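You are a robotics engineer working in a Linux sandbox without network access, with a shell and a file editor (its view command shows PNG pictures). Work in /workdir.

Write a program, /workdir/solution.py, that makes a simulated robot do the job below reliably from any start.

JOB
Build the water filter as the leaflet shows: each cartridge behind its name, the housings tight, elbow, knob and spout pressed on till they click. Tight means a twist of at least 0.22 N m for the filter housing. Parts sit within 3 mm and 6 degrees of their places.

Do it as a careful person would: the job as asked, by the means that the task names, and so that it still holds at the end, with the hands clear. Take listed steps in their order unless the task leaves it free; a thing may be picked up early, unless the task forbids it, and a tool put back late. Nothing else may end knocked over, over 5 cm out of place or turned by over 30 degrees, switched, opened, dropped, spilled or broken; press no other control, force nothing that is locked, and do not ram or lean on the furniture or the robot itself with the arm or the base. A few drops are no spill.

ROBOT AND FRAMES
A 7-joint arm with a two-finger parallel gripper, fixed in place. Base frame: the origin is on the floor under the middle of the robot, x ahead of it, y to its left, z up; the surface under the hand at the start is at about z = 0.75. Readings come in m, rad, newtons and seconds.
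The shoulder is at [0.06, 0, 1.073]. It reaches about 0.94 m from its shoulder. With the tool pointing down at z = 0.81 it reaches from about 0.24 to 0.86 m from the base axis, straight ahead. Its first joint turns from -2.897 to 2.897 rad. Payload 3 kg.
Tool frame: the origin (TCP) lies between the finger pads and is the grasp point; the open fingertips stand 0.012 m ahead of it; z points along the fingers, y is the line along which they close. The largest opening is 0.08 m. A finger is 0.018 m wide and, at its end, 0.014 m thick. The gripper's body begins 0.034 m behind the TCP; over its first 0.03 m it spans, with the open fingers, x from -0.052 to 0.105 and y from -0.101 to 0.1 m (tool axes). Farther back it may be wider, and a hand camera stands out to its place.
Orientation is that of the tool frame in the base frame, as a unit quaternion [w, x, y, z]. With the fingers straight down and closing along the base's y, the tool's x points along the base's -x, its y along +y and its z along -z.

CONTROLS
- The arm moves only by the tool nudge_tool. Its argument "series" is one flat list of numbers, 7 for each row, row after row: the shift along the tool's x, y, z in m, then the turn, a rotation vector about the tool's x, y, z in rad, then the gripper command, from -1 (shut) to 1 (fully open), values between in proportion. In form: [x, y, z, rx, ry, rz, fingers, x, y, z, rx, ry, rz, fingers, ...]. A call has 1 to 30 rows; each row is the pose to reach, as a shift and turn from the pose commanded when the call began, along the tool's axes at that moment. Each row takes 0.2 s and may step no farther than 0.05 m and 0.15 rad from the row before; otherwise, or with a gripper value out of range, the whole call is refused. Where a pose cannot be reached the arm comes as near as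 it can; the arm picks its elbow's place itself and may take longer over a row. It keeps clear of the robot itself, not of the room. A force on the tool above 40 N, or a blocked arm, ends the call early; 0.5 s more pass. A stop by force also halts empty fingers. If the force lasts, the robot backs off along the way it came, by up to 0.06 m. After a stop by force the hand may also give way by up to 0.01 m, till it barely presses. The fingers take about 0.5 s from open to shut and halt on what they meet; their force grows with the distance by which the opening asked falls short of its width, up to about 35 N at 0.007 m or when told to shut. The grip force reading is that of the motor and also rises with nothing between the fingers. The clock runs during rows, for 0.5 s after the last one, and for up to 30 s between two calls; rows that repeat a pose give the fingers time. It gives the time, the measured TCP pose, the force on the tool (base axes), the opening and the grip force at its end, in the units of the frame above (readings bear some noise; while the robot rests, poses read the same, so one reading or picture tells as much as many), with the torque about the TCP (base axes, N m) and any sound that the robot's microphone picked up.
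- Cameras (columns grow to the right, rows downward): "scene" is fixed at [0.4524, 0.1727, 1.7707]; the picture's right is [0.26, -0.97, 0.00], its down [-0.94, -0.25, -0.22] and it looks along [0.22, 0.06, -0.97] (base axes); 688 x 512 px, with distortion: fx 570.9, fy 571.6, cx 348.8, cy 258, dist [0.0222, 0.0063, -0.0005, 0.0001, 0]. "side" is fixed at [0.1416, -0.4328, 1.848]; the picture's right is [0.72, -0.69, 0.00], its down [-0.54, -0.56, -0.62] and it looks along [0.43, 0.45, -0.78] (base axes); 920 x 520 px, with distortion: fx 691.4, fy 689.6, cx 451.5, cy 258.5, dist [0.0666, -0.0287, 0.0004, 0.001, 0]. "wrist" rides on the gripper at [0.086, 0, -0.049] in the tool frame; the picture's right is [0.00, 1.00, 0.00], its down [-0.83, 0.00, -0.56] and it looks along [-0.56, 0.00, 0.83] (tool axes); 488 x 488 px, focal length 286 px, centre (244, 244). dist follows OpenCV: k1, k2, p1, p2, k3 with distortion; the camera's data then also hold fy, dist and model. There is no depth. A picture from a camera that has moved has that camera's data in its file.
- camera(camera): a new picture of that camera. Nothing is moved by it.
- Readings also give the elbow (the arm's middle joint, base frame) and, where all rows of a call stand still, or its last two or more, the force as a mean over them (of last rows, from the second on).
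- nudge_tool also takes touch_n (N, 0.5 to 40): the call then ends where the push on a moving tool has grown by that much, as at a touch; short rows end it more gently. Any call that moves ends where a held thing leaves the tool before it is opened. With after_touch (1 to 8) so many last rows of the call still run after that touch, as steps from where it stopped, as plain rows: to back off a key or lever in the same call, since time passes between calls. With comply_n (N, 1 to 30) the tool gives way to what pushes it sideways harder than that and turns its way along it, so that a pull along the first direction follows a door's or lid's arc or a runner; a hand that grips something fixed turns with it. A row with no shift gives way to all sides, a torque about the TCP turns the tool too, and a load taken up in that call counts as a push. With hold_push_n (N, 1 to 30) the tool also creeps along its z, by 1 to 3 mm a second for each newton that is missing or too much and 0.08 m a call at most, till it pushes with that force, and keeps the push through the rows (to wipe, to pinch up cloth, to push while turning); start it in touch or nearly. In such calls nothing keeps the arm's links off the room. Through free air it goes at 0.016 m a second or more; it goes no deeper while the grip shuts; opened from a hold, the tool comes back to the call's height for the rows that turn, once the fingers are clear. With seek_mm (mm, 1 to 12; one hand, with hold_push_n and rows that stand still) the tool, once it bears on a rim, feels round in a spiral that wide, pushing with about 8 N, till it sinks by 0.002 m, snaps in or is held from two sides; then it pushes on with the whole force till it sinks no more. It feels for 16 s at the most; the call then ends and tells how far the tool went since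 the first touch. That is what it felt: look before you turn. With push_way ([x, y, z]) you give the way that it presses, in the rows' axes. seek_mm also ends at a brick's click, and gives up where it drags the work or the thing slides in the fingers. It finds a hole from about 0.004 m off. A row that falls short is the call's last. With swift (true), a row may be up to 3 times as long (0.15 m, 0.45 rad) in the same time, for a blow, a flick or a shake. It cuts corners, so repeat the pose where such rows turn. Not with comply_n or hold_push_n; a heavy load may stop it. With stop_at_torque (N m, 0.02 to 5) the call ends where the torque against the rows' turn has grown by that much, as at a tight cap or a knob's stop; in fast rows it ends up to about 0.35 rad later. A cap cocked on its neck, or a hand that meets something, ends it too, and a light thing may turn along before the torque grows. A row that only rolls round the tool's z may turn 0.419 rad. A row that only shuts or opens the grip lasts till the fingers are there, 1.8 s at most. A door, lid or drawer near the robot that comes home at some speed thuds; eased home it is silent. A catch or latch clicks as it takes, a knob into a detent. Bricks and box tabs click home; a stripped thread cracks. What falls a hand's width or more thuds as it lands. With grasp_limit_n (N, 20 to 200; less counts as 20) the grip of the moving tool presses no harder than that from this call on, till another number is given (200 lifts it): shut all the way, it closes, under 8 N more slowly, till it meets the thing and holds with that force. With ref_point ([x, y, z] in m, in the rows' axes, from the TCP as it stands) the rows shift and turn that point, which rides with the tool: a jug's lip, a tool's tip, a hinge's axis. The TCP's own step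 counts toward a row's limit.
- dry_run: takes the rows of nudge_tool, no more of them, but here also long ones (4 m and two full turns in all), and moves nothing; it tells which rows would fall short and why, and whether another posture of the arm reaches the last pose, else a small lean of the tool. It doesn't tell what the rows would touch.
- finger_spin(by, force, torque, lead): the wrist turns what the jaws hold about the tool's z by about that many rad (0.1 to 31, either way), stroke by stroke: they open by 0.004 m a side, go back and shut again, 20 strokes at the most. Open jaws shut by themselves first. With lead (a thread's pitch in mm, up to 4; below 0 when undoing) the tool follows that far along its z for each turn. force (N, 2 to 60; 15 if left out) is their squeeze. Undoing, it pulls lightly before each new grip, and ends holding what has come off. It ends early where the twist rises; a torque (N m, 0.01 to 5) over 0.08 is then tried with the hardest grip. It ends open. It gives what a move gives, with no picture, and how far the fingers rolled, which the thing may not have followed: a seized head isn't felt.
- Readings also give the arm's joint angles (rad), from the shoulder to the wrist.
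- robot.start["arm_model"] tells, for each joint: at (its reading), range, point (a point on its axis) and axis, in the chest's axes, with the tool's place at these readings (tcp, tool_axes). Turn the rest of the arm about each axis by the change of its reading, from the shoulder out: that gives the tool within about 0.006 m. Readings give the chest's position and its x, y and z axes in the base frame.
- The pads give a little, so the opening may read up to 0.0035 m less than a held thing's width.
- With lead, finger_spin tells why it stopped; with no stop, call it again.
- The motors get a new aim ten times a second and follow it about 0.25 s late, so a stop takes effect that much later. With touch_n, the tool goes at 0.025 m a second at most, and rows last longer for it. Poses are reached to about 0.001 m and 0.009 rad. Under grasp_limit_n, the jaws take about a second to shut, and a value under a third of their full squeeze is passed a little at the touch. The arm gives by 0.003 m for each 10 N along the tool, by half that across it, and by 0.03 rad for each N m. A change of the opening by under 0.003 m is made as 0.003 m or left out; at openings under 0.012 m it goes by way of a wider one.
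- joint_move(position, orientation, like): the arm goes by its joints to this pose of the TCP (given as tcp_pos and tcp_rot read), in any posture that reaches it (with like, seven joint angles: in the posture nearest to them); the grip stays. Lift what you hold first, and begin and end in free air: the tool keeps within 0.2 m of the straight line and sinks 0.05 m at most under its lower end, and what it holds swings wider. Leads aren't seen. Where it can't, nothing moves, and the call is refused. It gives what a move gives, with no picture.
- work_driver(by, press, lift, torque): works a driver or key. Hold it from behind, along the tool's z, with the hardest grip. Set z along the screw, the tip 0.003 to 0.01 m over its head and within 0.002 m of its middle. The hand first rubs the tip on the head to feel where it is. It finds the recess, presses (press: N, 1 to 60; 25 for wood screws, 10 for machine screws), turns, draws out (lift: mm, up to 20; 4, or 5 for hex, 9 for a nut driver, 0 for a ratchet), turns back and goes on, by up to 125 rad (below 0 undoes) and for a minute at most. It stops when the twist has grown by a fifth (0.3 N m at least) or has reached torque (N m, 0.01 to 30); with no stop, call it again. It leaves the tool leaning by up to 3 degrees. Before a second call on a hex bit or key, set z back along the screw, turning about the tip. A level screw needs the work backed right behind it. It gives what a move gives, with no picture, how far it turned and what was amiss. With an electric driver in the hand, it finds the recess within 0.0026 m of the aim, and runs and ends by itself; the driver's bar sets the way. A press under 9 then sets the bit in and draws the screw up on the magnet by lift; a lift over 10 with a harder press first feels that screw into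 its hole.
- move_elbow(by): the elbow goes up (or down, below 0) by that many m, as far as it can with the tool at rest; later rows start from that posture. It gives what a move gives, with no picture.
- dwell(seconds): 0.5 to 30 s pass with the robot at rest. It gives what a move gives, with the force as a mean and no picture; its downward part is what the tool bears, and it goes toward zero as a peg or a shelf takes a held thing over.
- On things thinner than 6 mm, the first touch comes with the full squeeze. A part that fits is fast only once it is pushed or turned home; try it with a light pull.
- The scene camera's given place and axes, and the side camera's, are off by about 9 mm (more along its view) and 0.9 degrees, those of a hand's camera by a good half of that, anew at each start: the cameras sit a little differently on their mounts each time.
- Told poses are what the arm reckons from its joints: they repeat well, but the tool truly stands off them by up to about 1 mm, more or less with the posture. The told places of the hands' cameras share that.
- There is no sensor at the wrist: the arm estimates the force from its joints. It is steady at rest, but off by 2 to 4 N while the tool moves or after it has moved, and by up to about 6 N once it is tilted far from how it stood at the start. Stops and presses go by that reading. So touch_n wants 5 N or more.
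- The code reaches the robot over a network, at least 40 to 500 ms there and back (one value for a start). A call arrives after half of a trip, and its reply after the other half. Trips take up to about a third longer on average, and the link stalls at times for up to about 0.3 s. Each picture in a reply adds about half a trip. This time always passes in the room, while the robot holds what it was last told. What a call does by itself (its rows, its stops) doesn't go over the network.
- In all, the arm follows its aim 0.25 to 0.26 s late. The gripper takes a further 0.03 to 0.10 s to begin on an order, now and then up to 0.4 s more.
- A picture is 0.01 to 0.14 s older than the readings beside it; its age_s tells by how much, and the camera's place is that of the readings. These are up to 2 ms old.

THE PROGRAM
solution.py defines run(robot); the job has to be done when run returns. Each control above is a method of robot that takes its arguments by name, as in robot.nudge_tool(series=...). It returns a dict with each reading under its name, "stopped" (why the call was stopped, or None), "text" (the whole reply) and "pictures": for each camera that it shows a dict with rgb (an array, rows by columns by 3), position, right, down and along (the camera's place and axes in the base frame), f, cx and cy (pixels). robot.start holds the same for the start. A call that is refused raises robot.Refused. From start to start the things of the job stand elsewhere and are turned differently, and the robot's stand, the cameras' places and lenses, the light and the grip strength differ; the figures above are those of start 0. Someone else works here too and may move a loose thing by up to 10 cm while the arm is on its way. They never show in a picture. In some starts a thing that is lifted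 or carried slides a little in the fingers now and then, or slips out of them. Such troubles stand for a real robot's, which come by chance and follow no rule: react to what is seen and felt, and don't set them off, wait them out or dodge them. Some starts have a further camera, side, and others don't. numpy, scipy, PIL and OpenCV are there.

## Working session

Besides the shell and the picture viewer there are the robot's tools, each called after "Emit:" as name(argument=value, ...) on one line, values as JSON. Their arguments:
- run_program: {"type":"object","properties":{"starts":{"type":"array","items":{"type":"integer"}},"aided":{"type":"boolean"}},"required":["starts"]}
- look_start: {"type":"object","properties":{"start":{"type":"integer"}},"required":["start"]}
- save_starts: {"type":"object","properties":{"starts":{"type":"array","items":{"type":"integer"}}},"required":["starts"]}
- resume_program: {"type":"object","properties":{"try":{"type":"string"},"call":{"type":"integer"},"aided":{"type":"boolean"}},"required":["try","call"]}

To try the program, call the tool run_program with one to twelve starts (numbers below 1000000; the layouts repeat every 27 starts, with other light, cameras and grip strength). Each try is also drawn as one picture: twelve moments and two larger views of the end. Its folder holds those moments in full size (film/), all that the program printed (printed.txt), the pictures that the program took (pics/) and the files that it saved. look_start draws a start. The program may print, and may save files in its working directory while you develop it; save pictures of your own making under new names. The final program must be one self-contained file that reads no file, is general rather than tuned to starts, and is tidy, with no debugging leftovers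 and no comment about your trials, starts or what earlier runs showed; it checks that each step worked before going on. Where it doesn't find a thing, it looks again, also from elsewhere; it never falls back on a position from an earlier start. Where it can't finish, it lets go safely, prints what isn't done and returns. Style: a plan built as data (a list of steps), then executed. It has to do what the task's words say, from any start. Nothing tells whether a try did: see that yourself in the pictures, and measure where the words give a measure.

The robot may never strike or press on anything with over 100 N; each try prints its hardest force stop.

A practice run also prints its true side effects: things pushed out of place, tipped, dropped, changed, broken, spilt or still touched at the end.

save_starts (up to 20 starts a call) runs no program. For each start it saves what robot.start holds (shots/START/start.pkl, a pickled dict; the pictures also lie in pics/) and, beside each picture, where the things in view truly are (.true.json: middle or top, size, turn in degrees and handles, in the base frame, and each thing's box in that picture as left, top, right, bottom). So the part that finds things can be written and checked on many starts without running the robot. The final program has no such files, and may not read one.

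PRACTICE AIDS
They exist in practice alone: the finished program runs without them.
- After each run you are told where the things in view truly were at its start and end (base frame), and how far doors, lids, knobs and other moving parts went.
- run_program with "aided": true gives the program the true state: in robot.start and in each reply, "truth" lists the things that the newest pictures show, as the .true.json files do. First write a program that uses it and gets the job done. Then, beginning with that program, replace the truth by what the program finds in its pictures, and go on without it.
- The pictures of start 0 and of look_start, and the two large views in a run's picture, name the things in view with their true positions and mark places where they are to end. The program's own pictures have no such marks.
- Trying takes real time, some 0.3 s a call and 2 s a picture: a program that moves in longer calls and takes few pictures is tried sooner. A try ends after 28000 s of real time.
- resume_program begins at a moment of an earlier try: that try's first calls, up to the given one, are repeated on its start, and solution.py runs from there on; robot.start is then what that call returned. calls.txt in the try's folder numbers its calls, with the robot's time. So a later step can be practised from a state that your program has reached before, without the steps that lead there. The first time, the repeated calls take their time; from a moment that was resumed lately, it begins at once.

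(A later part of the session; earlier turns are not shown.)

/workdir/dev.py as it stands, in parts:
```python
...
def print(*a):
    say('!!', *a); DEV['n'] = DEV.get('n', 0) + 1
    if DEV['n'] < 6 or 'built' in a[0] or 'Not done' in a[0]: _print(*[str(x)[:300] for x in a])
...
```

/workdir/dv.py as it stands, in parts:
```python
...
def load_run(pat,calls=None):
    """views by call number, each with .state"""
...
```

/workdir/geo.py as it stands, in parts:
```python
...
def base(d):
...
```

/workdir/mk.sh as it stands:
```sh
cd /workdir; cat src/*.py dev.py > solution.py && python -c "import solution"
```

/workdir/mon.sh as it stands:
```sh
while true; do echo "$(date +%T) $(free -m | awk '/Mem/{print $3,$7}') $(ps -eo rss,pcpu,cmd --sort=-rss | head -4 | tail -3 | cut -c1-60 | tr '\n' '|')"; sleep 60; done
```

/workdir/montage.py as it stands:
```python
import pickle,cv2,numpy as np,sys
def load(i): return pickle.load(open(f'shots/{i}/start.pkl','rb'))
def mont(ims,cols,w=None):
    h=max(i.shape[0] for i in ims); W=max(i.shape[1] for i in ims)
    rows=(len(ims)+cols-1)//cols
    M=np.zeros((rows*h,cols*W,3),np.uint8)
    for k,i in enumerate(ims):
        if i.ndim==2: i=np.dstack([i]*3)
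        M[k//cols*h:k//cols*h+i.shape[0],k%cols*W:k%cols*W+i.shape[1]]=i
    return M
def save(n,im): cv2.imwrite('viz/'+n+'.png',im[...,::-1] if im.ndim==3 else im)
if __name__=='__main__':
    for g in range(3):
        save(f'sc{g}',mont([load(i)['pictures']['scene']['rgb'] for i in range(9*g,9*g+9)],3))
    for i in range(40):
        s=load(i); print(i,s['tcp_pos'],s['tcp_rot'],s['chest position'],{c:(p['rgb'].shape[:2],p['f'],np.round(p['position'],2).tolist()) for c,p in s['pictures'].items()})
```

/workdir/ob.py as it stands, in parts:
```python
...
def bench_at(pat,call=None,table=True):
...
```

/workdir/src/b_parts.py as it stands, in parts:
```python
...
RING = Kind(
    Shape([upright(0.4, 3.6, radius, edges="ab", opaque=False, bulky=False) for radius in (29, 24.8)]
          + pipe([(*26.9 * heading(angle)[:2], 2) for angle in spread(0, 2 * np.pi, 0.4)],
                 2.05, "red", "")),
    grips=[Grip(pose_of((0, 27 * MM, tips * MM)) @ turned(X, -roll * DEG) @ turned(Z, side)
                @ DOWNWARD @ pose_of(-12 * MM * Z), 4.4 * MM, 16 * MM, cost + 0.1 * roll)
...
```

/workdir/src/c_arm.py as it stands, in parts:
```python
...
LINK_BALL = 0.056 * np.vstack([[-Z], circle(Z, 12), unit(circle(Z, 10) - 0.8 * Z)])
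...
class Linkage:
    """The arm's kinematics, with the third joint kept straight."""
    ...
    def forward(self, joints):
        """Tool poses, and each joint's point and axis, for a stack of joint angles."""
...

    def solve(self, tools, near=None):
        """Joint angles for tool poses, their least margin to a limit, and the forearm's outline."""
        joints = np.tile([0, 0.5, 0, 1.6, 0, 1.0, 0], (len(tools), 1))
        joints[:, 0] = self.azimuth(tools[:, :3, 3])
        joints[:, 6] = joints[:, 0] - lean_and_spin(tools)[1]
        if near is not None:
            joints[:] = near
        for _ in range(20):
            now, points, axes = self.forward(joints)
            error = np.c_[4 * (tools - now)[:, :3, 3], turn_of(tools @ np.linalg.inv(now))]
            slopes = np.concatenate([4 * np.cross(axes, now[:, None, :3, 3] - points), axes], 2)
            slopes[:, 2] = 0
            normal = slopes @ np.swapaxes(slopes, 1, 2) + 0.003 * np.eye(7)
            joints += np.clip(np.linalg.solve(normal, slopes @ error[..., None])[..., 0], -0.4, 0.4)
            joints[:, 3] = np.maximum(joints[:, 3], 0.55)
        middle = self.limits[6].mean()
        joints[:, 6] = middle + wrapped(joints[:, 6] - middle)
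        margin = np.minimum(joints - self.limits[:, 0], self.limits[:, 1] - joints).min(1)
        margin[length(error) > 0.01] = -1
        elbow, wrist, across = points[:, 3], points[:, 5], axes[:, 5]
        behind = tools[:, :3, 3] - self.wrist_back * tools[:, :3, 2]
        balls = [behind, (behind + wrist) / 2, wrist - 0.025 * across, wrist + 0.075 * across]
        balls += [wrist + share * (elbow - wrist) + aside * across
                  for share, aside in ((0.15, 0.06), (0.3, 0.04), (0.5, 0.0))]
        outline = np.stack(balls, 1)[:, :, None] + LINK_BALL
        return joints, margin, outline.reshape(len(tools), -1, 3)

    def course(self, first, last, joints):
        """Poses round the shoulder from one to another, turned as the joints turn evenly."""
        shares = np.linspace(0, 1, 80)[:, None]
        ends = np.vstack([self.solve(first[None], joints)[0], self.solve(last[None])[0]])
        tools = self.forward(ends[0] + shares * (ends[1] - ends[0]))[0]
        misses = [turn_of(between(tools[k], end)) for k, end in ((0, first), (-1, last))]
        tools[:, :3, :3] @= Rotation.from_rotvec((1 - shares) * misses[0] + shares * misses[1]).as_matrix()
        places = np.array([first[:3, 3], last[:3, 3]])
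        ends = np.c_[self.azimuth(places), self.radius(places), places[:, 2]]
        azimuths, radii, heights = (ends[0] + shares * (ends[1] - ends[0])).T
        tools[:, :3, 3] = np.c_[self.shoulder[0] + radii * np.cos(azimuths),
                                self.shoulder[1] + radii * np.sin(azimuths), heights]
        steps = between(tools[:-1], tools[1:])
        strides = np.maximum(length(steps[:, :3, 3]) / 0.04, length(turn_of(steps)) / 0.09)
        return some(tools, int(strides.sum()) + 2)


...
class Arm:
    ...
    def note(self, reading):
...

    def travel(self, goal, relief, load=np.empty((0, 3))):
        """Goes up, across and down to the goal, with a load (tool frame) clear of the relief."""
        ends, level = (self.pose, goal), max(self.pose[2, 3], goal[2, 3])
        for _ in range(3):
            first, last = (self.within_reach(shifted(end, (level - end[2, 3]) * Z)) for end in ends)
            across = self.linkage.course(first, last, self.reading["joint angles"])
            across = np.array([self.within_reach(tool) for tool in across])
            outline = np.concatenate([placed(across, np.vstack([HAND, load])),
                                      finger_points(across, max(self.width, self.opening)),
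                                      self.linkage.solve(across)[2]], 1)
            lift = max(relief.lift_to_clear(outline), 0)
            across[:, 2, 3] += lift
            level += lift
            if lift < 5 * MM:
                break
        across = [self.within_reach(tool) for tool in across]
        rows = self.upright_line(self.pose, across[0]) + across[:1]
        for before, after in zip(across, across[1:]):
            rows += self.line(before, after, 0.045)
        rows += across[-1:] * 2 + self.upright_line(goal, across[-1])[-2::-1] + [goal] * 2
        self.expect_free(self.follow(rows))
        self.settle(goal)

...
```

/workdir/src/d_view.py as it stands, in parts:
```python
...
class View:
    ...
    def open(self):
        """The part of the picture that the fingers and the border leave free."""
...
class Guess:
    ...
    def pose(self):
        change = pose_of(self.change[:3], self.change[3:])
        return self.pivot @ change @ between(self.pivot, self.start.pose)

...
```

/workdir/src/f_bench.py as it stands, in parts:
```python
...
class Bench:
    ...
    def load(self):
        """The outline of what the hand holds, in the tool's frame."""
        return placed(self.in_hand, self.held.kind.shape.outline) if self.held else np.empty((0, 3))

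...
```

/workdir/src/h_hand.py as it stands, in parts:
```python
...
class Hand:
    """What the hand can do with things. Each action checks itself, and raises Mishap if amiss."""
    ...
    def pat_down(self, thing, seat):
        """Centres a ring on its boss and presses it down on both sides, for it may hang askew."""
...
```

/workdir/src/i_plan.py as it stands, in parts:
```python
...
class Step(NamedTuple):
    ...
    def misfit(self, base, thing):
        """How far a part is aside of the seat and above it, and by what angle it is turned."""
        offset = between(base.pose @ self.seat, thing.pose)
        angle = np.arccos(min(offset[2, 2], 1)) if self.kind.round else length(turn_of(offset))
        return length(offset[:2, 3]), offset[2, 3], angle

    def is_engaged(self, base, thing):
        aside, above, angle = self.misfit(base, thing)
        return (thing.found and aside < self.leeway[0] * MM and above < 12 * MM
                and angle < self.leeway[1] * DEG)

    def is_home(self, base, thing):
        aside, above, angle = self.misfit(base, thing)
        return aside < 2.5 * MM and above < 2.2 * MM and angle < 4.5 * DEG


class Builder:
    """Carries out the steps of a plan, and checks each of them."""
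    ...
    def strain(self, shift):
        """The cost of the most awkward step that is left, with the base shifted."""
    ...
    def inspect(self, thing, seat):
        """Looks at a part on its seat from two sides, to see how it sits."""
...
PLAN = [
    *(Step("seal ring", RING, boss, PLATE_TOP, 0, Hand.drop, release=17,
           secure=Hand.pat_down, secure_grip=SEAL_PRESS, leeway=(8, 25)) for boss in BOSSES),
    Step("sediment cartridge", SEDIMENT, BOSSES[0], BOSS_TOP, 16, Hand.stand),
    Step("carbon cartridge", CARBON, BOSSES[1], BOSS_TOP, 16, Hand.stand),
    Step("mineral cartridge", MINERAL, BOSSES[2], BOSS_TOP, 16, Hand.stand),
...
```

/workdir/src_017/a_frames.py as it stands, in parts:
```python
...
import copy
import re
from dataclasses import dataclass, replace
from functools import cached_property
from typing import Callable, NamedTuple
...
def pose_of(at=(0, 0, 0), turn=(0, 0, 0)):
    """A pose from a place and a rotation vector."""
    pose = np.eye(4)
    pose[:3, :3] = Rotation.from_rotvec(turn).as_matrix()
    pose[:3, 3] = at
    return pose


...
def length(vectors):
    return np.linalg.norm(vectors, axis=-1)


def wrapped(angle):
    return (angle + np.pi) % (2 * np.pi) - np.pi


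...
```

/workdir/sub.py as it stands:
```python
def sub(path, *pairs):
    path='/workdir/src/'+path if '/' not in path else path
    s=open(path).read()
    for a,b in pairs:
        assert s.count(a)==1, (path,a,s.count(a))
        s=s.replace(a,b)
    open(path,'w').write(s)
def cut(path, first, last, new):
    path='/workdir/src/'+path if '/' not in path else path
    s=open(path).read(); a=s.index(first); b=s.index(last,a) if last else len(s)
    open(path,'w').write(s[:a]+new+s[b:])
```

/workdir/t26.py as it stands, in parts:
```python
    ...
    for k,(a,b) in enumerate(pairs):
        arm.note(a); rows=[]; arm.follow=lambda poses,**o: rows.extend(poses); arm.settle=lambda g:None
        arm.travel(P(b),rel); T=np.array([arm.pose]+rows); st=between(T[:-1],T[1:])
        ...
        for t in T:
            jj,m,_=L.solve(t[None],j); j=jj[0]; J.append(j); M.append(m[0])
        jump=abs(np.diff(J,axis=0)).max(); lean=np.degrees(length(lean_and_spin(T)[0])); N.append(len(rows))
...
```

```bash
cd /workdir; export OMP_NUM_THREADS=1; cat > t27.py <<'E'
from dv import *
def P(r): return pose_of(r['tcp_pos'],Rotation.from_quat(np.roll(r['tcp_rot'],-1)).as_rotvec())
for d in sorted(glob.glob('runs/01[67]*')):
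    if not os.path.exists(d+'/log.pkl'): continue
    log=pickle.load(open(d+'/log.pkl','rb')); L=Linkage(log[0][2]); C=[c for c,(n,k,r) in enumerate(log) if 'tcp_pos' in r and n!='camera']
    T=np.array([P(log[c][2]) for c in C]); J=np.array([log[c][2]['joint angles'] for c in C]); E=np.array([log[c][2]['elbow'] for c in C])
    j,m,_=L.solve(T); e=L.forward(j)[1][:,3]; dev=length(e-E); low=T[:,2,3]<.86
    k=np.argmax(dev); first=np.argmax(abs(J[:,2])>1.2)
    print(d[5:],'elbow dev max %.2f at %d (z %.2f) share>0.15: %.2f; low tool max %.2f; min elbow z %.2f; |j3|>1.2 share %.2f'%(dev[k],C[k],T[k,2,3],(dev>.15).mean(),dev[low].max(),E[:,2].min(),(abs(J[:,2])>1.2).mean()), 'j7 diff max %.1f'%abs(wrapped(j[:,6]-J[:,6])).max())
log=pickle.load(open('runs/017_start23/log.pkl','rb')); L=Linkage(log[0][2])
for c in range(150,215):
    n,k,r=log[c]
    if 'tcp_pos' in r and n!='camera' and len(k.get('series',[]))>70: print(c,np.round(r['tcp_pos'],2),np.round(r['joint angles'],1),L.solve(P(r)[None])[0][0].round(1))
E
python t27.py
```

```text
016_start0 elbow dev max 0.11 at 244 (z 1.00) share>0.15: 0.00; low tool max 0.07; min elbow z 1.24; |j3|>1.2 share 0.00 j7 diff max 0.4
016_start10 elbow dev max 0.10 at 94 (z 0.79) share>0.15: 0.00; low tool max 0.10; min elbow z 1.17; |j3|>1.2 share 0.00 j7 diff max 0.4
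016_start13 elbow dev max 0.16 at 0 (z 1.06) share>0.15: 0.01; low tool max 0.12; min elbow z 1.11; |j3|>1.2 share 0.00 j7 diff max 0.8
016_start14 elbow dev max 0.07 at 320 (z 1.05) share>0.15: 0.00; low tool max 0.06; min elbow z 1.13; |j3|>1.2 share 0.00 j7 diff max 2.5
016_start16 elbow dev max 0.13 at 171 (z 0.87) share>0.15: 0.00; low tool max 0.10; min elbow z 1.08; |j3|>1.2 share 0.00 j7 diff max 0.5
016_start2 elbow dev max 0.18 at 150 (z 0.80) share>0.15: 0.09; low tool max 0.18; min elbow z 1.17; |j3|>1.2 share 0.00 j7 diff max 0.7
016_start20 elbow dev max 0.42 at 153 (z 0.83) share>0.15: 0.10; low tool max 0.42; min elbow z 1.05; |j3|>1.2 share 0.22 j7 diff max 2.4
016_start7 elbow dev max 0.07 at 173 (z 0.98) share>0.15: 0.00; low tool max 0.05; min elbow z 1.21; |j3|>1.2 share 0.00 j7 diff max 0.2
016_start8 elbow dev max 0.10 at 94 (z 0.81) share>0.15: 0.00; low tool max 0.10; min elbow z 1.14; |j3|>1.2 share 0.00 j7 diff max 1.2
017_start23 elbow dev max 0.25 at 260 (z 0.91) share>0.15: 0.06; low tool max 0.12; min elbow z 1.13; |j3|>1.2 share 0.17 j7 diff max 0.7
017_start27 elbow dev max 0.08 at 437 (z 0.78) share>0.15: 0.00; low tool max 0.08; min elbow z 1.08; |j3|>1.2 share 0.00 j7 diff max 1.0
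017_start30 elbow dev max 0.05 at 25 (z 0.99) share>0.15: 0.00; low tool max 0.03; min elbow z 1.16; |j3|>1.2 share 0.00 j7 diff max 0.2
017_start31 elbow dev max 0.11 at 66 (z 0.83) share>0.15: 0.00; low tool max 0.11; min elbow z 1.12; |j3|>1.2 share 0.00 j7 diff max 0.5
017_start32 elbow dev max 0.22 at 402 (z 0.97) share>0.15: 0.10; low tool max 0.18; min elbow z 1.10; |j3|>1.2 share 0.38 j7 diff max 1.2
017_start34 elbow dev max 0.23 at 322 (z 0.91) share>0.15: 0.05; low tool max 0.14; min elbow z 1.15; |j3|>1.2 share 0.03 j7 diff max 0.6
017_start36 elbow dev max 0.13 at 387 (z 0.85) share>0.15: 0.00; low tool max 0.13; min elbow z 1.13; |j3|>1.2 share 0.01 j7 diff max 2.1
017_start37 elbow dev max 0.27 at 305 (z 0.91) share>0.15: 0.05; low tool max 0.12; min elbow z 1.15; |j3|>1.2 share 0.35 j7 diff max 3.1
157 [0.59 0.06 0.89] [-0.8  0.3  0.8  2.4  0.2  0.4 -1.4] [ 0.1  0.2  0.   2.3  0.7  0.5 -1.7]
168 [0.59 0.06 1.04] [-0.8 -0.   1.   2.2 -0.   1.  -1.4] [ 0.1 -0.   0.   2.2 -0.1  1.  -1.4]
171 [0.53 0.06 1.03] [-0.9 -0.5  1.   2.5  0.6  0.7 -0.3] [ 0.1 -0.3  0.   2.5 -0.1  0.6  0.2]
174 [0.55 0.45 1.  ] [-1.6 -0.6  2.2  1.6  0.4  1.2 -0.5] [ 0.8  0.4  0.   1.6 -0.1  1.1 -0.2]
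178 [0.56 0.44 0.87] [-1.8 -0.8  2.4  1.7  0.7  0.9 -0.7] [ 0.7  0.6  0.   1.8 -0.   0.8 -0.3]
186 [0.67 0.07 0.88] [-2.3 -0.6  2.4  1.9  0.5  0.8 -3. ] [ 0.1  0.4  0.   2.  -0.   0.7 -2.6]
195 [0.7  0.02 1.03] [-2.5 -0.5  2.3  1.6  0.6  1.4 -2.9] [-0.   0.4  0.   1.6  0.2  1.2 -2.7]
198 [0.63 0.15 1.02] [-1.8 -0.2  2.1  2.2 -0.4  0.7 -3.2] [ 0.4  0.1  0.   2.1 -0.6  0.8 -3.1]
201 [0.7  0.41 1.  ] [-2.2 -0.8  2.5  1.3  0.6  1.2 -3.3] [ 0.5  0.7  0.   1.3  0.2  1.1 -3.1]
205 [0.69 0.43 0.87] [-2.1 -1.1  2.3  1.2  0.9  1.2 -1.7] [ 0.6  0.9  0.   1.2  0.2  1.  -1.4]
214 [0.76 0.08 0.89] [-2.5 -1.   2.3  1.3  0.8  1.3 -2.8] [ 0.1  0.8  0.   1.4  0.1  1.1 -2.5]
```

```bash
cd /workdir; export OMP_NUM_THREADS=1; python - <<'E'
from sub import *
sub('c_arm.py',
('''    def solve(self, tools, near=None):
        """Joint angles for tool poses, their least margin to a limit, and the forearm's outline."""
''','''    def solve(self, tools, wrist=None):
        """Joint angles for tool poses, their least margin to a limit, and the forearm's outline.

        With `wrist`, the last three joints are kept near those angles."""
'''),
('''        if near is not None:
            joints[:] = near
''','''        if wrist is not None:
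            joints = np.c_[self.solve(tools)[0][:, :4], np.tile(wrist, (len(tools), 1))]
'''),
('''        middle = self.limits[6].mean()
''','''        middle = self.limits[6].mean() if wrist is None else wrist[2]
'''),
('''        elbow, wrist, across = points[:, 3], points[:, 5], axes[:, 5]
        behind = tools[:, :3, 3] - self.wrist_back * tools[:, :3, 2]
        balls = [behind, (behind + wrist) / 2, wrist - 0.025 * across, wrist + 0.075 * across]
        balls += [wrist + share * (elbow - wrist) + aside * across
                  for share, aside in ((0.15, 0.06), (0.3, 0.04), (0.5, 0.0))]
        outline = np.stack(balls, 1)[:, :, None] + LINK_BALL
        return joints, margin, outline.reshape(len(tools), -1, 3)
''','''        return joints, margin, self.forearm(tools, points[:, 3], points[:, 5], axes[:, 5])

    def forearm(self, tools, elbow, wrist, across):
        behind = tools[:, :3, 3] - self.wrist_back * tools[:, :3, 2]
        balls = [behind, (behind + wrist) / 2, wrist - 0.025 * across, wrist + 0.075 * across]
        balls += [wrist + share * (elbow - wrist) + aside * across
                  for share, aside in ((0.15, 0.06), (0.3, 0.04), (0.5, 0.0))]
        return (np.stack(balls, 1)[:, :, None] + LINK_BALL).reshape(len(tools), -1, 3)
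'''),
('self.solve(first[None], joints)[0]','self.solve(first[None], joints[4:])[0]'),
('''        ends, level = (self.pose, goal), max''','''        self.raise_elbow()
        ends, level = (self.pose, goal), max'''),
('''    def travel(self''','''    def raise_elbow(self):
        """Brings the elbow back up if it has drifted aside."""
        if abs(self.reading["joint angles"][2]) > 0.5:
            with suppress(self.robot.Refused):
                self.note(self.robot.move_elbow(by=0.15))

    def travel(self'''))
sub('a_frames.py',('import re\n','import re\nfrom contextlib import suppress\n'))
sub('/workdir/t26.py',("arm.settle=lambda g:None","arm.settle=lambda g:None; arm.raise_elbow=lambda:None"),("L.solve(t[None],j);","L.solve(t[None],j[4:]);"),("J.append(j); M.append(m[0])","J.append(j); M.append(m[0])"))
E
python t26.py
```

```text
017_start37 0 rows 63 jump 0.14 margin 0.15 lean 29 64 64 [ 0.3  0.2  0.   2.7 -1.8  0.4 -0.6] [-0.6  0.3  0.   2.4  2.3  0.7 -2.7]
017_start37 1 rows 89 jump 0.09 margin -1.04 lean 57 64 64 [-0.3 -0.   0.   2.4 -3.9  0.3 -2. ] [-0.6  0.3  0.   2.4  2.3  0.7 -2.7]
017_start37 88 bad 2 rows 29.511363636363637 0.41s
017_start23 88 bad 0 rows 26.886363636363637 0.42s
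016_start14 81 bad 0 rows 29.962962962962962 0.52s
016_start20 25 rows 99 jump 0.07 margin 0.00 lean 26 65 65 [-0.6  0.4  0.   2.2 -0.3  0.9 -3.6] [-0.5  0.4  0.   2.4  2.2  0.9  0.3]
016_start20 26 rows 29 jump 0.22 margin -2.81 lean 67 67 6 [-0.7  0.9  0.   2.2 -1.  -1.2  3.1] [-0.4  0.7  0.   1.2 -3.1 -1.2  4.8]
016_start20 103 bad 2 rows 27.57281553398058 0.42s
```

```bash
cd /workdir; export OMP_NUM_THREADS=1; sh mk.sh; python -m pyflakes solution.py 2>&1 | head; grep -n "stopped\|def \(stand\|press\)" src/h_hand.py | head -20; free -m; pgrep -fa mon.sh
```

```text
python3.13: No module named pyflakes
165:    def stand(self, place):
187:    def press(self, place):
229:            stopped = arm.note(bench.robot.finger_spin(by=16, force=30, torque=TIGHTENING_TORQUE,
231:            if stopped:
234:        if "rose to the torque" not in (stopped or ""):
235:            raise Mishap(f"it did not come tight ({stopped})")
               total        used        free      shared  buff/cache   available
Mem:            3984         372        3329          13         509        3612
Swap:              0           0           0
22521 sh mon.sh
```

```bash
cd /workdir; export OMP_NUM_THREADS=1; cat > t28.py <<'E'
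from ob import *
b,V=bench_at('017_start31',97); W=load_run('017_start31',[105,108]); vs=list(W.values())
for v in vs: v.mount=b.mount
B=Builder.__new__(Builder); B.bench=b; B.hand=Hand(b); B.arm=b.arm; B.to_do=list(PLAN)
it=iter(vs); b.look_at_thing=lambda *a,**k: next(it)
th=[t for t in b.loose if t.kind is RING][0]; st=PLAN[1]
t0=time.time(); B.inspect(th,st.seat); print(np.array(st.misfit(b.base,th))*[1000,1000,57.3],st.is_engaged(b.base,th),st.is_home(b.base,th),time.time()-t0)
def follow(poses,**o):
    b.arm.pose=list(poses)[-1]; print('  ->',(b.arm.pose[:3,3]*1000).round(1),b.arm.pose[:3,1],b.arm.opening,o)
b.arm.follow=follow; b.arm.raise_elbow=lambda:None
B.hand.pat_down(th,b.base.pose@st.seat); print(th.pose[:3,2])
import resource; print(resource.getrusage(0).ru_maxrss/1000)
print(B.strain(np.zeros(3)))
E
python t28.py
```

```text
[ 0.518  6.131 14.434] True False 0.7782540321350098
  -> [ 368.6  146.6 1070.8] [ 0.002  1.    -0.   ] 0.074 {}
  -> [634.4 159.2 832.6] [-0.512  0.859  0.001] 0.074 {}
  -> [634.2 159.1 792.6] [-0.512  0.859  0.001] 0.074 {'touch_n': 8.0}
  -> [634.2 159.1 792.6] [-0.512  0.859  0.001] 0.060000000000000005 {}
  -> [634.2 159.1 810.6] [-0.512  0.859  0.001] 0.060000000000000005 {}
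  -> [634.2 159.1 810.6] [-0.512  0.859  0.001] 0.05 {}
  -> [634.2 159.1 792.6] [-0.512  0.859  0.001] 0.05 {'touch_n': 8.0}
  -> [634.2 159.1 792.6] [-0.512  0.859  0.001] 0.054000000000000006 {}
  -> [634.4 159.2 832.6] [-0.512  0.859  0.001] 0.054000000000000006 {}
[-0.145  0.201  0.969]
353.52
3.050297534291944
```

Emit:
run_program(starts=[56,57,58,59,61,64,67,68,74], aided=true)

```text
start 56: the program ran to its end; ended at 693 s after 291 calls; force stops 1, the hardest at 40 N; side effects: none; picture: runs/018_start56/film.png
truly, at the start (base frame, m): filter base middle [0.66, 0.139, 0.779], turned 15.0 degrees; seal ring middle [0.617, 0.354, 0.768], turned 96.0 degrees; sediment cartridge middle [0.791, 0.461, 0.803], turned -125.0 degrees; seal ring middle [0.714, 0.364, 0.768], turned 96.0 degrees; carbon cartridge middle [0.607, 0.453, 0.803], turned 96.0 degrees; seal ring middle [0.812, 0.374, 0.768], turned 96.0 degrees; mineral cartridge middle [0.704, 0.463, 0.803], turned 96.0 degrees; filter housing middle [0.624, -0.09, 0.822], turned 87.0 degrees; filter housing middle [0.722, -0.095, 0.822], turned 87.0 degrees; filter housing middle [0.826, -0.093, 0.822], turned 137.0 degrees; inlet elbow middle [0.594, -0.185, 0.767], turned -140.0 degrees; valve knob middle [0.705, -0.2, 0.768], turned 87.0 degrees; filter spout middle [0.801, -0.205, 0.844], turned -93.0 degrees
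truly, at the end (base frame, m): filter base middle [0.66, 0.139, 0.779], turned 15.0 degrees; seal ring middle [0.617, 0.354, 0.768], turned 96.0 degrees; sediment cartridge middle [0.791, 0.461, 0.803], turned -125.0 degrees; seal ring middle [0.714, 0.364, 0.768], turned 96.0 degrees; carbon cartridge middle [0.607, 0.453, 0.803], turned 96.0 degrees; seal ring middle [0.568, 0.142, 0.78], turned -23.0 degrees; mineral cartridge middle [0.704, 0.463, 0.803], turned 96.0 degrees; filter housing middle [0.624, -0.09, 0.822], turned 87.0 degrees; filter housing middle [0.722, -0.095, 0.822], turned 87.0 degrees; filter housing middle [0.826, -0.093, 0.822], turned 137.0 degrees; inlet elbow middle [0.594, -0.185, 0.767], turned -140.0 degrees; valve knob middle [0.705, -0.2, 0.768], turned 87.0 degrees; filter spout middle [0.801, -0.205, 0.844], turned -93.0 degrees; housing board middle [0.719, -0.143, 0.762], turned -93.0 degrees; filter leaflet middle [0.995, 0.147, 0.883], turned -90.0 degrees; cartridge board middle [0.71, 0.412, 0.758], turned -84.0 degrees
Not done: seal ring, seal ring, seal ring, sediment cartridge, carbon cartridge, mineral cartridge, housing, housing, housing, elbow, knob, spout

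start 57: the program ran to its end; ended at 857 s after 344 calls; force stops 0; side effects: none; picture: runs/018_start57/film.png
truly, at the start (base frame, m): filter base middle [0.66, 0.09, 0.779], turned 157.0 degrees; seal ring middle [0.577, 0.324, 0.768], turned 90.0 degrees; sediment cartridge middle [0.773, 0.424, 0.803], turned 90.0 degrees; seal ring middle [0.675, 0.324, 0.768], turned 90.0 degrees; carbon cartridge middle [0.595, 0.438, 0.803], turned -32.0 degrees; seal ring middle [0.773, 0.324, 0.768], turned 90.0 degrees; mineral cartridge middle [0.675, 0.424, 0.803], turned 90.0 degrees; filter housing middle [0.555, -0.129, 0.822], turned 92.0 degrees; filter housing middle [0.653, -0.125, 0.822], turned 92.0 degrees; filter housing middle [0.758, -0.109, 0.822], turned -78.0 degrees; inlet elbow middle [0.532, -0.221, 0.767], turned -163.0 degrees; valve knob middle [0.634, -0.217, 0.768], turned -127.0 degrees; filter spout middle [0.741, -0.229, 0.844], turned -88.0 degrees; cartridge board middle [0.675, 0.372, 0.758], turned -90.0 degrees
truly, at the end (base frame, m): filter base middle [0.589, 0.078, 0.779], turned 147.0 degrees; seal ring middle [0.648, 0.007, 0.78], turned 80.0 degrees; sediment cartridge middle [0.773, 0.424, 0.803], turned 90.0 degrees; seal ring middle [0.574, 0.055, 0.78], turned -4.0 degrees; carbon cartridge middle [0.595, 0.438, 0.803], turned -32.0 degrees; seal ring middle [0.773, 0.324, 0.768], turned 90.0 degrees; mineral cartridge middle [0.675, 0.424, 0.803], turned 90.0 degrees; filter housing middle [0.555, -0.129, 0.822], turned 92.0 degrees; filter housing middle [0.653, -0.125, 0.822], turned 92.0 degrees; filter housing middle [0.758, -0.109, 0.822], turned -78.0 degrees; inlet elbow middle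 [0.532, -0.221, 0.767], turned -163.0 degrees; valve knob middle [0.634, -0.217, 0.768], turned -127.0 degrees; filter spout middle [0.741, -0.229, 0.844], turned -88.0 degrees; housing board middle [0.654, -0.173, 0.762], turned -88.0 degrees
Not done: seal ring, seal ring, sediment cartridge, carbon cartridge, mineral cartridge, housing, housing, housing, elbow, knob, spout

start 58: the program ran to its end; ended at 1395 s after 515 calls; force stops 0; side effects: none; picture: runs/018_start58/film.png
truly, at the start (base frame, m): filter base middle [0.616, 0.14, 0.779], turned -44.0 degrees; seal ring middle [0.568, 0.373, 0.768], turned 91.0 degrees; sediment cartridge middle [0.763, 0.476, 0.803], turned 91.0 degrees; seal ring middle [0.666, 0.374, 0.768], turned 91.0 degrees; carbon cartridge middle [0.567, 0.473, 0.803], turned 91.0 degrees; seal ring middle [0.764, 0.376, 0.768], turned 91.0 degrees; mineral cartridge middle [0.649, 0.462, 0.803], turned -61.0 degrees; filter housing middle [0.566, -0.116, 0.822], turned 20.0 degrees; filter housing middle [0.648, -0.099, 0.822], turned 94.0 degrees; filter housing middle [0.746, -0.093, 0.822], turned 94.0 degrees; inlet elbow middle [0.559, -0.232, 0.767], turned -43.0 degrees; valve knob middle [0.656, -0.203, 0.768], turned -149.0 degrees; filter spout middle [0.738, -0.2, 0.844], turned -87.0 degrees; napkin middle [0.617, 0.614, 0.77], its own corners [[0.641, 0.593, 0.751], [0.505, 0.586, 0.77], [0.535, 0.632, 0.814], [0.758, 0.634, 0.756]], 21% lying open
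truly, at the end (base frame, m): filter base middle [0.615, 0.14, 0.779], turned -45.0 degrees; seal ring middle [0.573, 0.222, 0.78], turned -29.0 degrees; sediment cartridge middle [0.573, 0.223, 0.837], turned -104.0 degrees; seal ring middle [0.636, 0.16, 0.78], turned 179.0 degrees; carbon cartridge middle [0.635, 0.16, 0.837], turned -120.0 degrees; seal ring middle [0.696, 0.098, 0.78], turned -89.0 degrees; mineral cartridge middle [0.696, 0.098, 0.837], turned -91.0 degrees; filter housing middle [0.635, 0.16, 0.846], turned 34.0 degrees; filter housing middle [0.573, 0.223, 0.846], turned -43.0 degrees; filter housing middle [0.697, 0.098, 0.846], turned -110.0 degrees; inlet elbow middle [0.499, 0.177, 0.8], turned -45.0 degrees; valve knob middle [0.714, -0.176, 0.768], turned -166.0 degrees; filter spout middle [0.738, -0.201, 0.844], turned -87.0 degrees; housing board middle [0.651, -0.147, 0.762], turned -86.0 degrees; checked towel middle [0.654, -0.35, 0.773], its own corners [[0.659, -0.344, 0.751], [0.725, -0.278, 0.756], [0.62, -0.344, 0.78], [0.523, -0.328, 0.751]], 20% lying open; filter leaflet middle [0.953, 0.137, 0.883], turned -90.0 degrees
knob: it is not where it was seen
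knob: no grip leads to its place
knob: no grip leads to its place
knob: no grip leads to its place
knob: no grip leads to its place
Not done: knob, spout

start 59: the program ran to its end; ended at 2002 s after 827 calls; force stops 0; side effects: none; picture: runs/018_start59/film.png
truly, at the start (base frame, m): filter base middle [0.47, 0.528, 0.779], turned 3.0 degrees; seal ring middle [0.25, 0.637, 0.768], turned 135.0 degrees; sediment cartridge middle [0.317, 0.846, 0.803], turned 135.0 degrees; seal ring middle [0.319, 0.706, 0.768], turned 135.0 degrees; carbon cartridge middle [0.194, 0.718, 0.803], turned 29.0 degrees; seal ring middle [0.388, 0.776, 0.768], turned 135.0 degrees; mineral cartridge middle [0.264, 0.769, 0.803], turned -81.0 degrees; filter housing middle [0.572, 0.277, 0.822], turned 140.0 degrees; filter housing middle [0.634, 0.353, 0.822], turned 140.0 degrees; filter housing middle [0.697, 0.428, 0.822], turned 140.0 degrees; inlet elbow middle [0.645, 0.2, 0.78], turned -40.0 degrees; valve knob middle [0.708, 0.276, 0.768], turned 140.0 degrees; filter spout middle [0.765, 0.377, 0.767], turned -130.0 degrees; cartridge board middle [0.285, 0.74, 0.758], turned -45.0 degrees
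truly, at the end (base frame, m): filter base middle [0.469, 0.526, 0.779], turned 3.0 degrees; seal ring middle [0.38, 0.548, 0.78], turned 63.0 degrees; sediment cartridge middle [0.38, 0.549, 0.837], turned -117.0 degrees; seal ring middle [0.556, 0.558, 0.78], turned 11.0 degrees; carbon cartridge middle [0.468, 0.554, 0.837], turned 166.0 degrees; seal ring middle [0.468, 0.554, 0.78], turned 18.0 degrees; mineral cartridge middle [0.556, 0.558, 0.837], turned 62.0 degrees; filter housing middle [0.468, 0.554, 0.846], turned 127.0 degrees; filter housing middle [0.38, 0.549, 0.846], turned 128.0 degrees; filter housing middle [0.556, 0.558, 0.846], turned 91.0 degrees; inlet elbow middle [0.364, 0.463, 0.8], turned 2.0 degrees; valve knob middle [0.472, 0.48, 0.794], turned 174.0 degrees; filter spout middle [0.58, 0.459, 0.865], turned 0.0 degrees; housing board middle [0.671, 0.322, 0.762], turned -40.0 degrees; checked towel middle [0.816, 0.18, 0.773], its own corners [[0.815, 0.187, 0.751], [0.816, 0.28, 0.756], [0.788, 0.159, 0.78], [0.708, 0.103, 0.751]], 20% lying open; filter leaflet middle [0.656, 0.758, 0.883], turned -44.0 degrees
mineral cartridge: the part slipped from the fingers
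housing: the part slipped from the fingers
spout: it has slid in the fingers
The water filter is built.

start 61: the program ran to its end; ended at 743 s after 288 calls; force stops 0; side effects: none; picture: runs/018_start61/film.png
truly, at the start (base frame, m): filter base middle [0.778, 0.045, 0.779], turned 80.0 degrees; seal ring middle [0.609, 0.273, 0.768], turned 90.0 degrees; sediment cartridge middle [0.804, 0.374, 0.803], turned 90.0 degrees; seal ring middle [0.707, 0.273, 0.768], turned 90.0 degrees; carbon cartridge middle [0.608, 0.373, 0.803], turned 90.0 degrees; seal ring middle [0.805, 0.274, 0.768], turned 90.0 degrees; mineral cartridge middle [0.706, 0.373, 0.803], turned 90.0 degrees; filter housing middle [0.62, -0.175, 0.822], turned 9.0 degrees; filter housing middle [0.709, -0.188, 0.822], turned 91.0 degrees; filter housing middle [0.807, -0.186, 0.822], turned 91.0 degrees; inlet elbow middle [0.601, -0.297, 0.78], turned -89.0 degrees; valve knob middle [0.7, -0.295, 0.768], turned 91.0 degrees; filter spout middle [0.801, -0.301, 0.768], turned -10.0 degrees
truly, at the end (base frame, m): filter base middle [0.658, 0.038, 0.779], turned 79.0 degrees; seal ring middle [0.609, 0.273, 0.768], turned 90.0 degrees; sediment cartridge middle [0.804, 0.374, 0.803], turned 90.0 degrees; seal ring middle [0.615, -0.043, 0.78], turned -51.0 degrees; carbon cartridge middle [0.608, 0.373, 0.803], turned 90.0 degrees; seal ring middle [0.805, 0.274, 0.768], turned 90.0 degrees; mineral cartridge middle [0.706, 0.373, 0.803], turned 90.0 degrees; filter housing middle [0.62, -0.175, 0.822], turned 9.0 degrees; filter housing middle [0.709, -0.188, 0.822], turned 91.0 degrees; filter housing middle [0.807, -0.186, 0.822], turned 91.0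 degrees; inlet elbow middle [0.601, -0.297, 0.78], turned -89.0 degrees; valve knob middle [0.7, -0.295, 0.768], turned 91.0 degrees; filter spout middle [0.801, -0.301, 0.768], turned -10.0 degrees; housing board middle [0.71, -0.236, 0.762], turned -89.0 degrees; filter leaflet middle [0.986, 0.106, 0.883], turned -89.0 degrees; cartridge board middle [0.707, 0.321, 0.758], turned -90.0 degrees
Not done: seal ring, seal ring, seal ring, sediment cartridge, carbon cartridge, mineral cartridge, housing, housing, housing, elbow, knob, spout

start 64: the program ran to its end; ended at 1889 s after 781 calls; force stops 2, the hardest at 40 N; side effects: none; picture: runs/018_start64/film.png
truly, at the start (base frame, m): filter base middle [0.613, -0.014, 0.779], turned 176.0 degrees; seal ring middle [0.577, 0.274, 0.768], turned 90.0 degrees; sediment cartridge middle [0.773, 0.374, 0.803], turned 90.0 degrees; seal ring middle [0.675, 0.274, 0.768], turned 90.0 degrees; carbon cartridge middle [0.577, 0.374, 0.803], turned 90.0 degrees; seal ring middle [0.773, 0.274, 0.768], turned 90.0 degrees; mineral cartridge middle [0.675, 0.374, 0.803], turned 90.0 degrees; filter housing middle [0.571, -0.175, 0.822], turned 89.0 degrees; filter housing middle [0.669, -0.176, 0.822], turned 89.0 degrees; filter housing middle [0.767, -0.177, 0.822], turned 89.0 degrees; inlet elbow middle [0.524, -0.286, 0.767], turned -68.0 degrees; valve knob middle [0.655, -0.282, 0.768], turned 89.0 degrees; filter spout middle [0.752, -0.284, 0.844], turned -91.0 degrees; housing board middle [0.668, -0.224, 0.762], turned -91.0 degrees
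truly, at the end (base frame, m): filter base middle [0.611, -0.016, 0.779], turned 175.0 degrees; seal ring middle [0.608, -0.044, 0.78], turned 81.0 degrees; sediment cartridge middle [0.695, -0.053, 0.837], turned -6.0 degrees; seal ring middle [0.521, -0.036, 0.78], turned -94.0 degrees; carbon cartridge middle [0.608, -0.044, 0.837], turned 129.0 degrees; seal ring middle [0.696, -0.052, 0.78], turned -120.0 degrees; mineral cartridge middle [0.521, -0.036, 0.837], turned -51.0 degrees; filter housing middle [0.608, -0.044, 0.846], turned -165.0 degrees; filter housing middle [0.696, -0.053, 0.846], turned 80.0 degrees; filter housing middle [0.521, -0.036, 0.846], turned -70.0 degrees; inlet elbow middle [0.724, 0.029, 0.8], turned 174.0 degrees; valve knob middle [0.615, 0.029, 0.794], turned -62.0 degrees; filter spout middle [0.51, 0.066, 0.865], turned 175.0 degrees; cartridge board middle [0.675, 0.322, 0.758], turned -90.0 degrees
housing: it came to rest too high
elbow: the part slipped from the fingers
The water filter is built.

start 67: the program ran to its end; ended at 1536 s after 602 calls; force stops 0; side effects: none; picture: runs/018_start67/film.png
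truly, at the start (base frame, m): filter base middle [0.726, 0.099, 0.779], turned -177.0 degrees; seal ring middle [0.627, 0.324, 0.768], turned 90.0 degrees; sediment cartridge middle [0.84, 0.422, 0.803], turned -40.0 degrees; seal ring middle [0.725, 0.324, 0.768], turned 90.0 degrees; carbon cartridge middle [0.623, 0.439, 0.803], turned 50.0 degrees; seal ring middle [0.823, 0.324, 0.768], turned 90.0 degrees; mineral cartridge middle [0.74, 0.436, 0.803], turned -170.0 degrees; filter housing middle [0.61, -0.127, 0.822], turned 86.0 degrees; filter housing middle [0.708, -0.135, 0.822], turned 86.0 degrees; filter housing middle [0.806, -0.142, 0.822], turned 86.0 degrees; inlet elbow middle [0.59, -0.232, 0.78], turned -94.0 degrees; valve knob middle [0.688, -0.24, 0.768], turned 86.0 degrees; filter spout middle [0.8, -0.227, 0.768], turned 176.0 degrees
truly, at the end (base frame, m): filter base middle [0.649, 0.087, 0.779], turned -179.0 degrees; seal ring middle [0.738, 0.061, 0.78], turned -12.0 degrees; sediment cartridge middle [0.737, 0.06, 0.837], turned -173.0 degrees; seal ring middle [0.649, 0.06, 0.78], turned 43.0 degrees; carbon cartridge middle [0.649, 0.06, 0.837], turned 6.0 degrees; seal ring middle [0.561, 0.058, 0.78], turned -118.0 degrees; mineral cartridge middle [0.562, 0.058, 0.837], turned 147.0 degrees; filter housing middle [0.649, 0.059, 0.846], turned -87.0 degrees; filter housing middle [0.737, 0.061, 0.846], turned 105.0 degrees; filter housing middle [0.561, 0.058, 0.846], turned -16.0 degrees; inlet elbow middle [0.756, 0.145, 0.8], turned 179.0 degrees; valve knob middle [0.648, 0.133, 0.794], turned -60.0 degrees; filter spout middle [0.54, 0.159, 0.865], turned -179.0 degrees; cartridge board middle [0.725, 0.372, 0.758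], turned -90.0 degrees
The water filter is built.

start 68: the program ran to its end; ended at 1616 s after 648 calls; force stops 0; side effects: none; picture: runs/018_start68/film.png
truly, at the start (base frame, m): filter base middle [0.609, -0.297, 0.779], turned 141.0 degrees; seal ring middle [0.678, -0.099, 0.768], turned 50.0 degrees; sediment cartridge middle [0.888, -0.127, 0.803], turned 0.0 degrees; seal ring middle [0.754, -0.162, 0.768], turned 50.0 degrees; carbon cartridge middle [0.742, -0.022, 0.803], turned 50.0 degrees; seal ring middle [0.829, -0.225, 0.768], turned 50.0 degrees; mineral cartridge middle [0.818, -0.085, 0.803], turned 50.0 degrees; filter housing middle [0.354, -0.408, 0.822], turned 52.0 degrees; filter housing middle [0.431, -0.469, 0.822], turned 52.0 degrees; filter housing middle [0.524, -0.523, 0.822], turned -165.0 degrees; inlet elbow middle [0.28, -0.471, 0.767], turned 174.0 degrees; valve knob middle [0.357, -0.545, 0.768], turned 52.0 degrees; filter spout middle [0.446, -0.628, 0.763], turned -87.0 degrees; housing board middle [0.402, -0.506, 0.762], turned -128.0 degrees
truly, at the end (base frame, m): filter base middle [0.572, -0.286, 0.779], turned 137.0 degrees; seal ring middle [0.618, -0.367, 0.78], turned 146.0 degrees; sediment cartridge middle [0.618, -0.366, 0.837], turned -118.0 degrees; seal ring middle [0.488, -0.248, 0.78], turned -80.0 degrees; carbon cartridge middle [0.553, -0.307, 0.837], turned 37.0 degrees; seal ring middle [0.554, -0.307, 0.78], turned 128.0 degrees; mineral cartridge middle [0.488, -0.247, 0.837], turned 112.0 degrees; filter housing middle [0.488, -0.248, 0.846], turned -49.0 degrees; filter housing middle [0.618, -0.367, 0.846], turned -98.0 degrees; filter housing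 middle [0.553, -0.307, 0.846], turned -20.0 degrees; inlet elbow middle [0.69, -0.318, 0.8], turned 137.0 degrees; valve knob middle [0.603, -0.253, 0.794], turned -97.0 degrees; filter spout middle [0.542, -0.16, 0.865], turned 138.0 degrees; cartridge board middle [0.784, -0.125, 0.758], turned -130.0 degrees
The water filter is built.

start 74: the program ran to its end; ended at 718 s after 318 calls; force stops 0; side effects: none; picture: runs/018_start74/film.png
truly, at the start (base frame, m): filter base middle [0.688, 0.096, 0.779], turned -171.0 degrees; seal ring middle [0.566, 0.358, 0.768], turned 96.0 degrees; sediment cartridge middle [0.75, 0.478, 0.803], turned 96.0 degrees; seal ring middle [0.664, 0.368, 0.768], turned 96.0 degrees; carbon cartridge middle [0.576, 0.448, 0.803], turned 128.0 degrees; seal ring middle [0.761, 0.379, 0.768], turned 96.0 degrees; mineral cartridge middle [0.653, 0.468, 0.803], turned 96.0 degrees; filter housing middle [0.57, -0.075, 0.822], turned 89.0 degrees; filter housing middle [0.668, -0.076, 0.822], turned 89.0 degrees; filter housing middle [0.754, -0.074, 0.822], turned 156.0 degrees; inlet elbow middle [0.549, -0.259, 0.77], turned -92.0 degrees; valve knob middle [0.655, -0.182, 0.768], turned 89.0 degrees; filter spout middle [0.751, -0.184, 0.844], turned -91.0 degrees; cartridge board middle [0.659, 0.416, 0.758], turned -84.0 degrees
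truly, at the end (base frame, m): filter base middle [0.688, 0.096, 0.779], turned -171.0 degrees; seal ring middle [0.566, 0.358, 0.768], turned 96.0 degrees; sediment cartridge middle [0.75, 0.478, 0.803], turned 96.0 degrees; seal ring middle [0.693, 0.069, 0.78], turned -33.0 degrees; carbon cartridge middle [0.576, 0.448, 0.803], turned 128.0 degrees; seal ring middle [0.78, 0.082, 0.78], turned -17.0 degrees; mineral cartridge middle [0.653, 0.468, 0.803], turned 96.0 degrees; filter housing middle [0.57, -0.075, 0.822], turned 89.0 degrees; filter housing middle [0.668, -0.076, 0.822], turned 89.0 degrees; filter housing middle [0.754, -0.074, 0.822], turned 156.0 degrees; inlet elbow middle [0.549, -0.259, 0.77], turned -92.0 degrees; valve knob middle [0.655, -0.182, 0.768], turned 89.0 degrees; filter spout middle [0.751, -0.184, 0.844], turned -91.0 degrees; housing board middle [0.667, -0.124, 0.762], turned -91.0 degrees; filter leaflet middle [0.945, 0.147, 0.883], turned -90.0 degrees; cartridge board middle [0.659, 0.416, 0.758], turned -84.0 degrees
Not done: seal ring, seal ring, sediment cartridge, carbon cartridge, mineral cartridge, housing, housing, housing, elbow, knob, spout
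```

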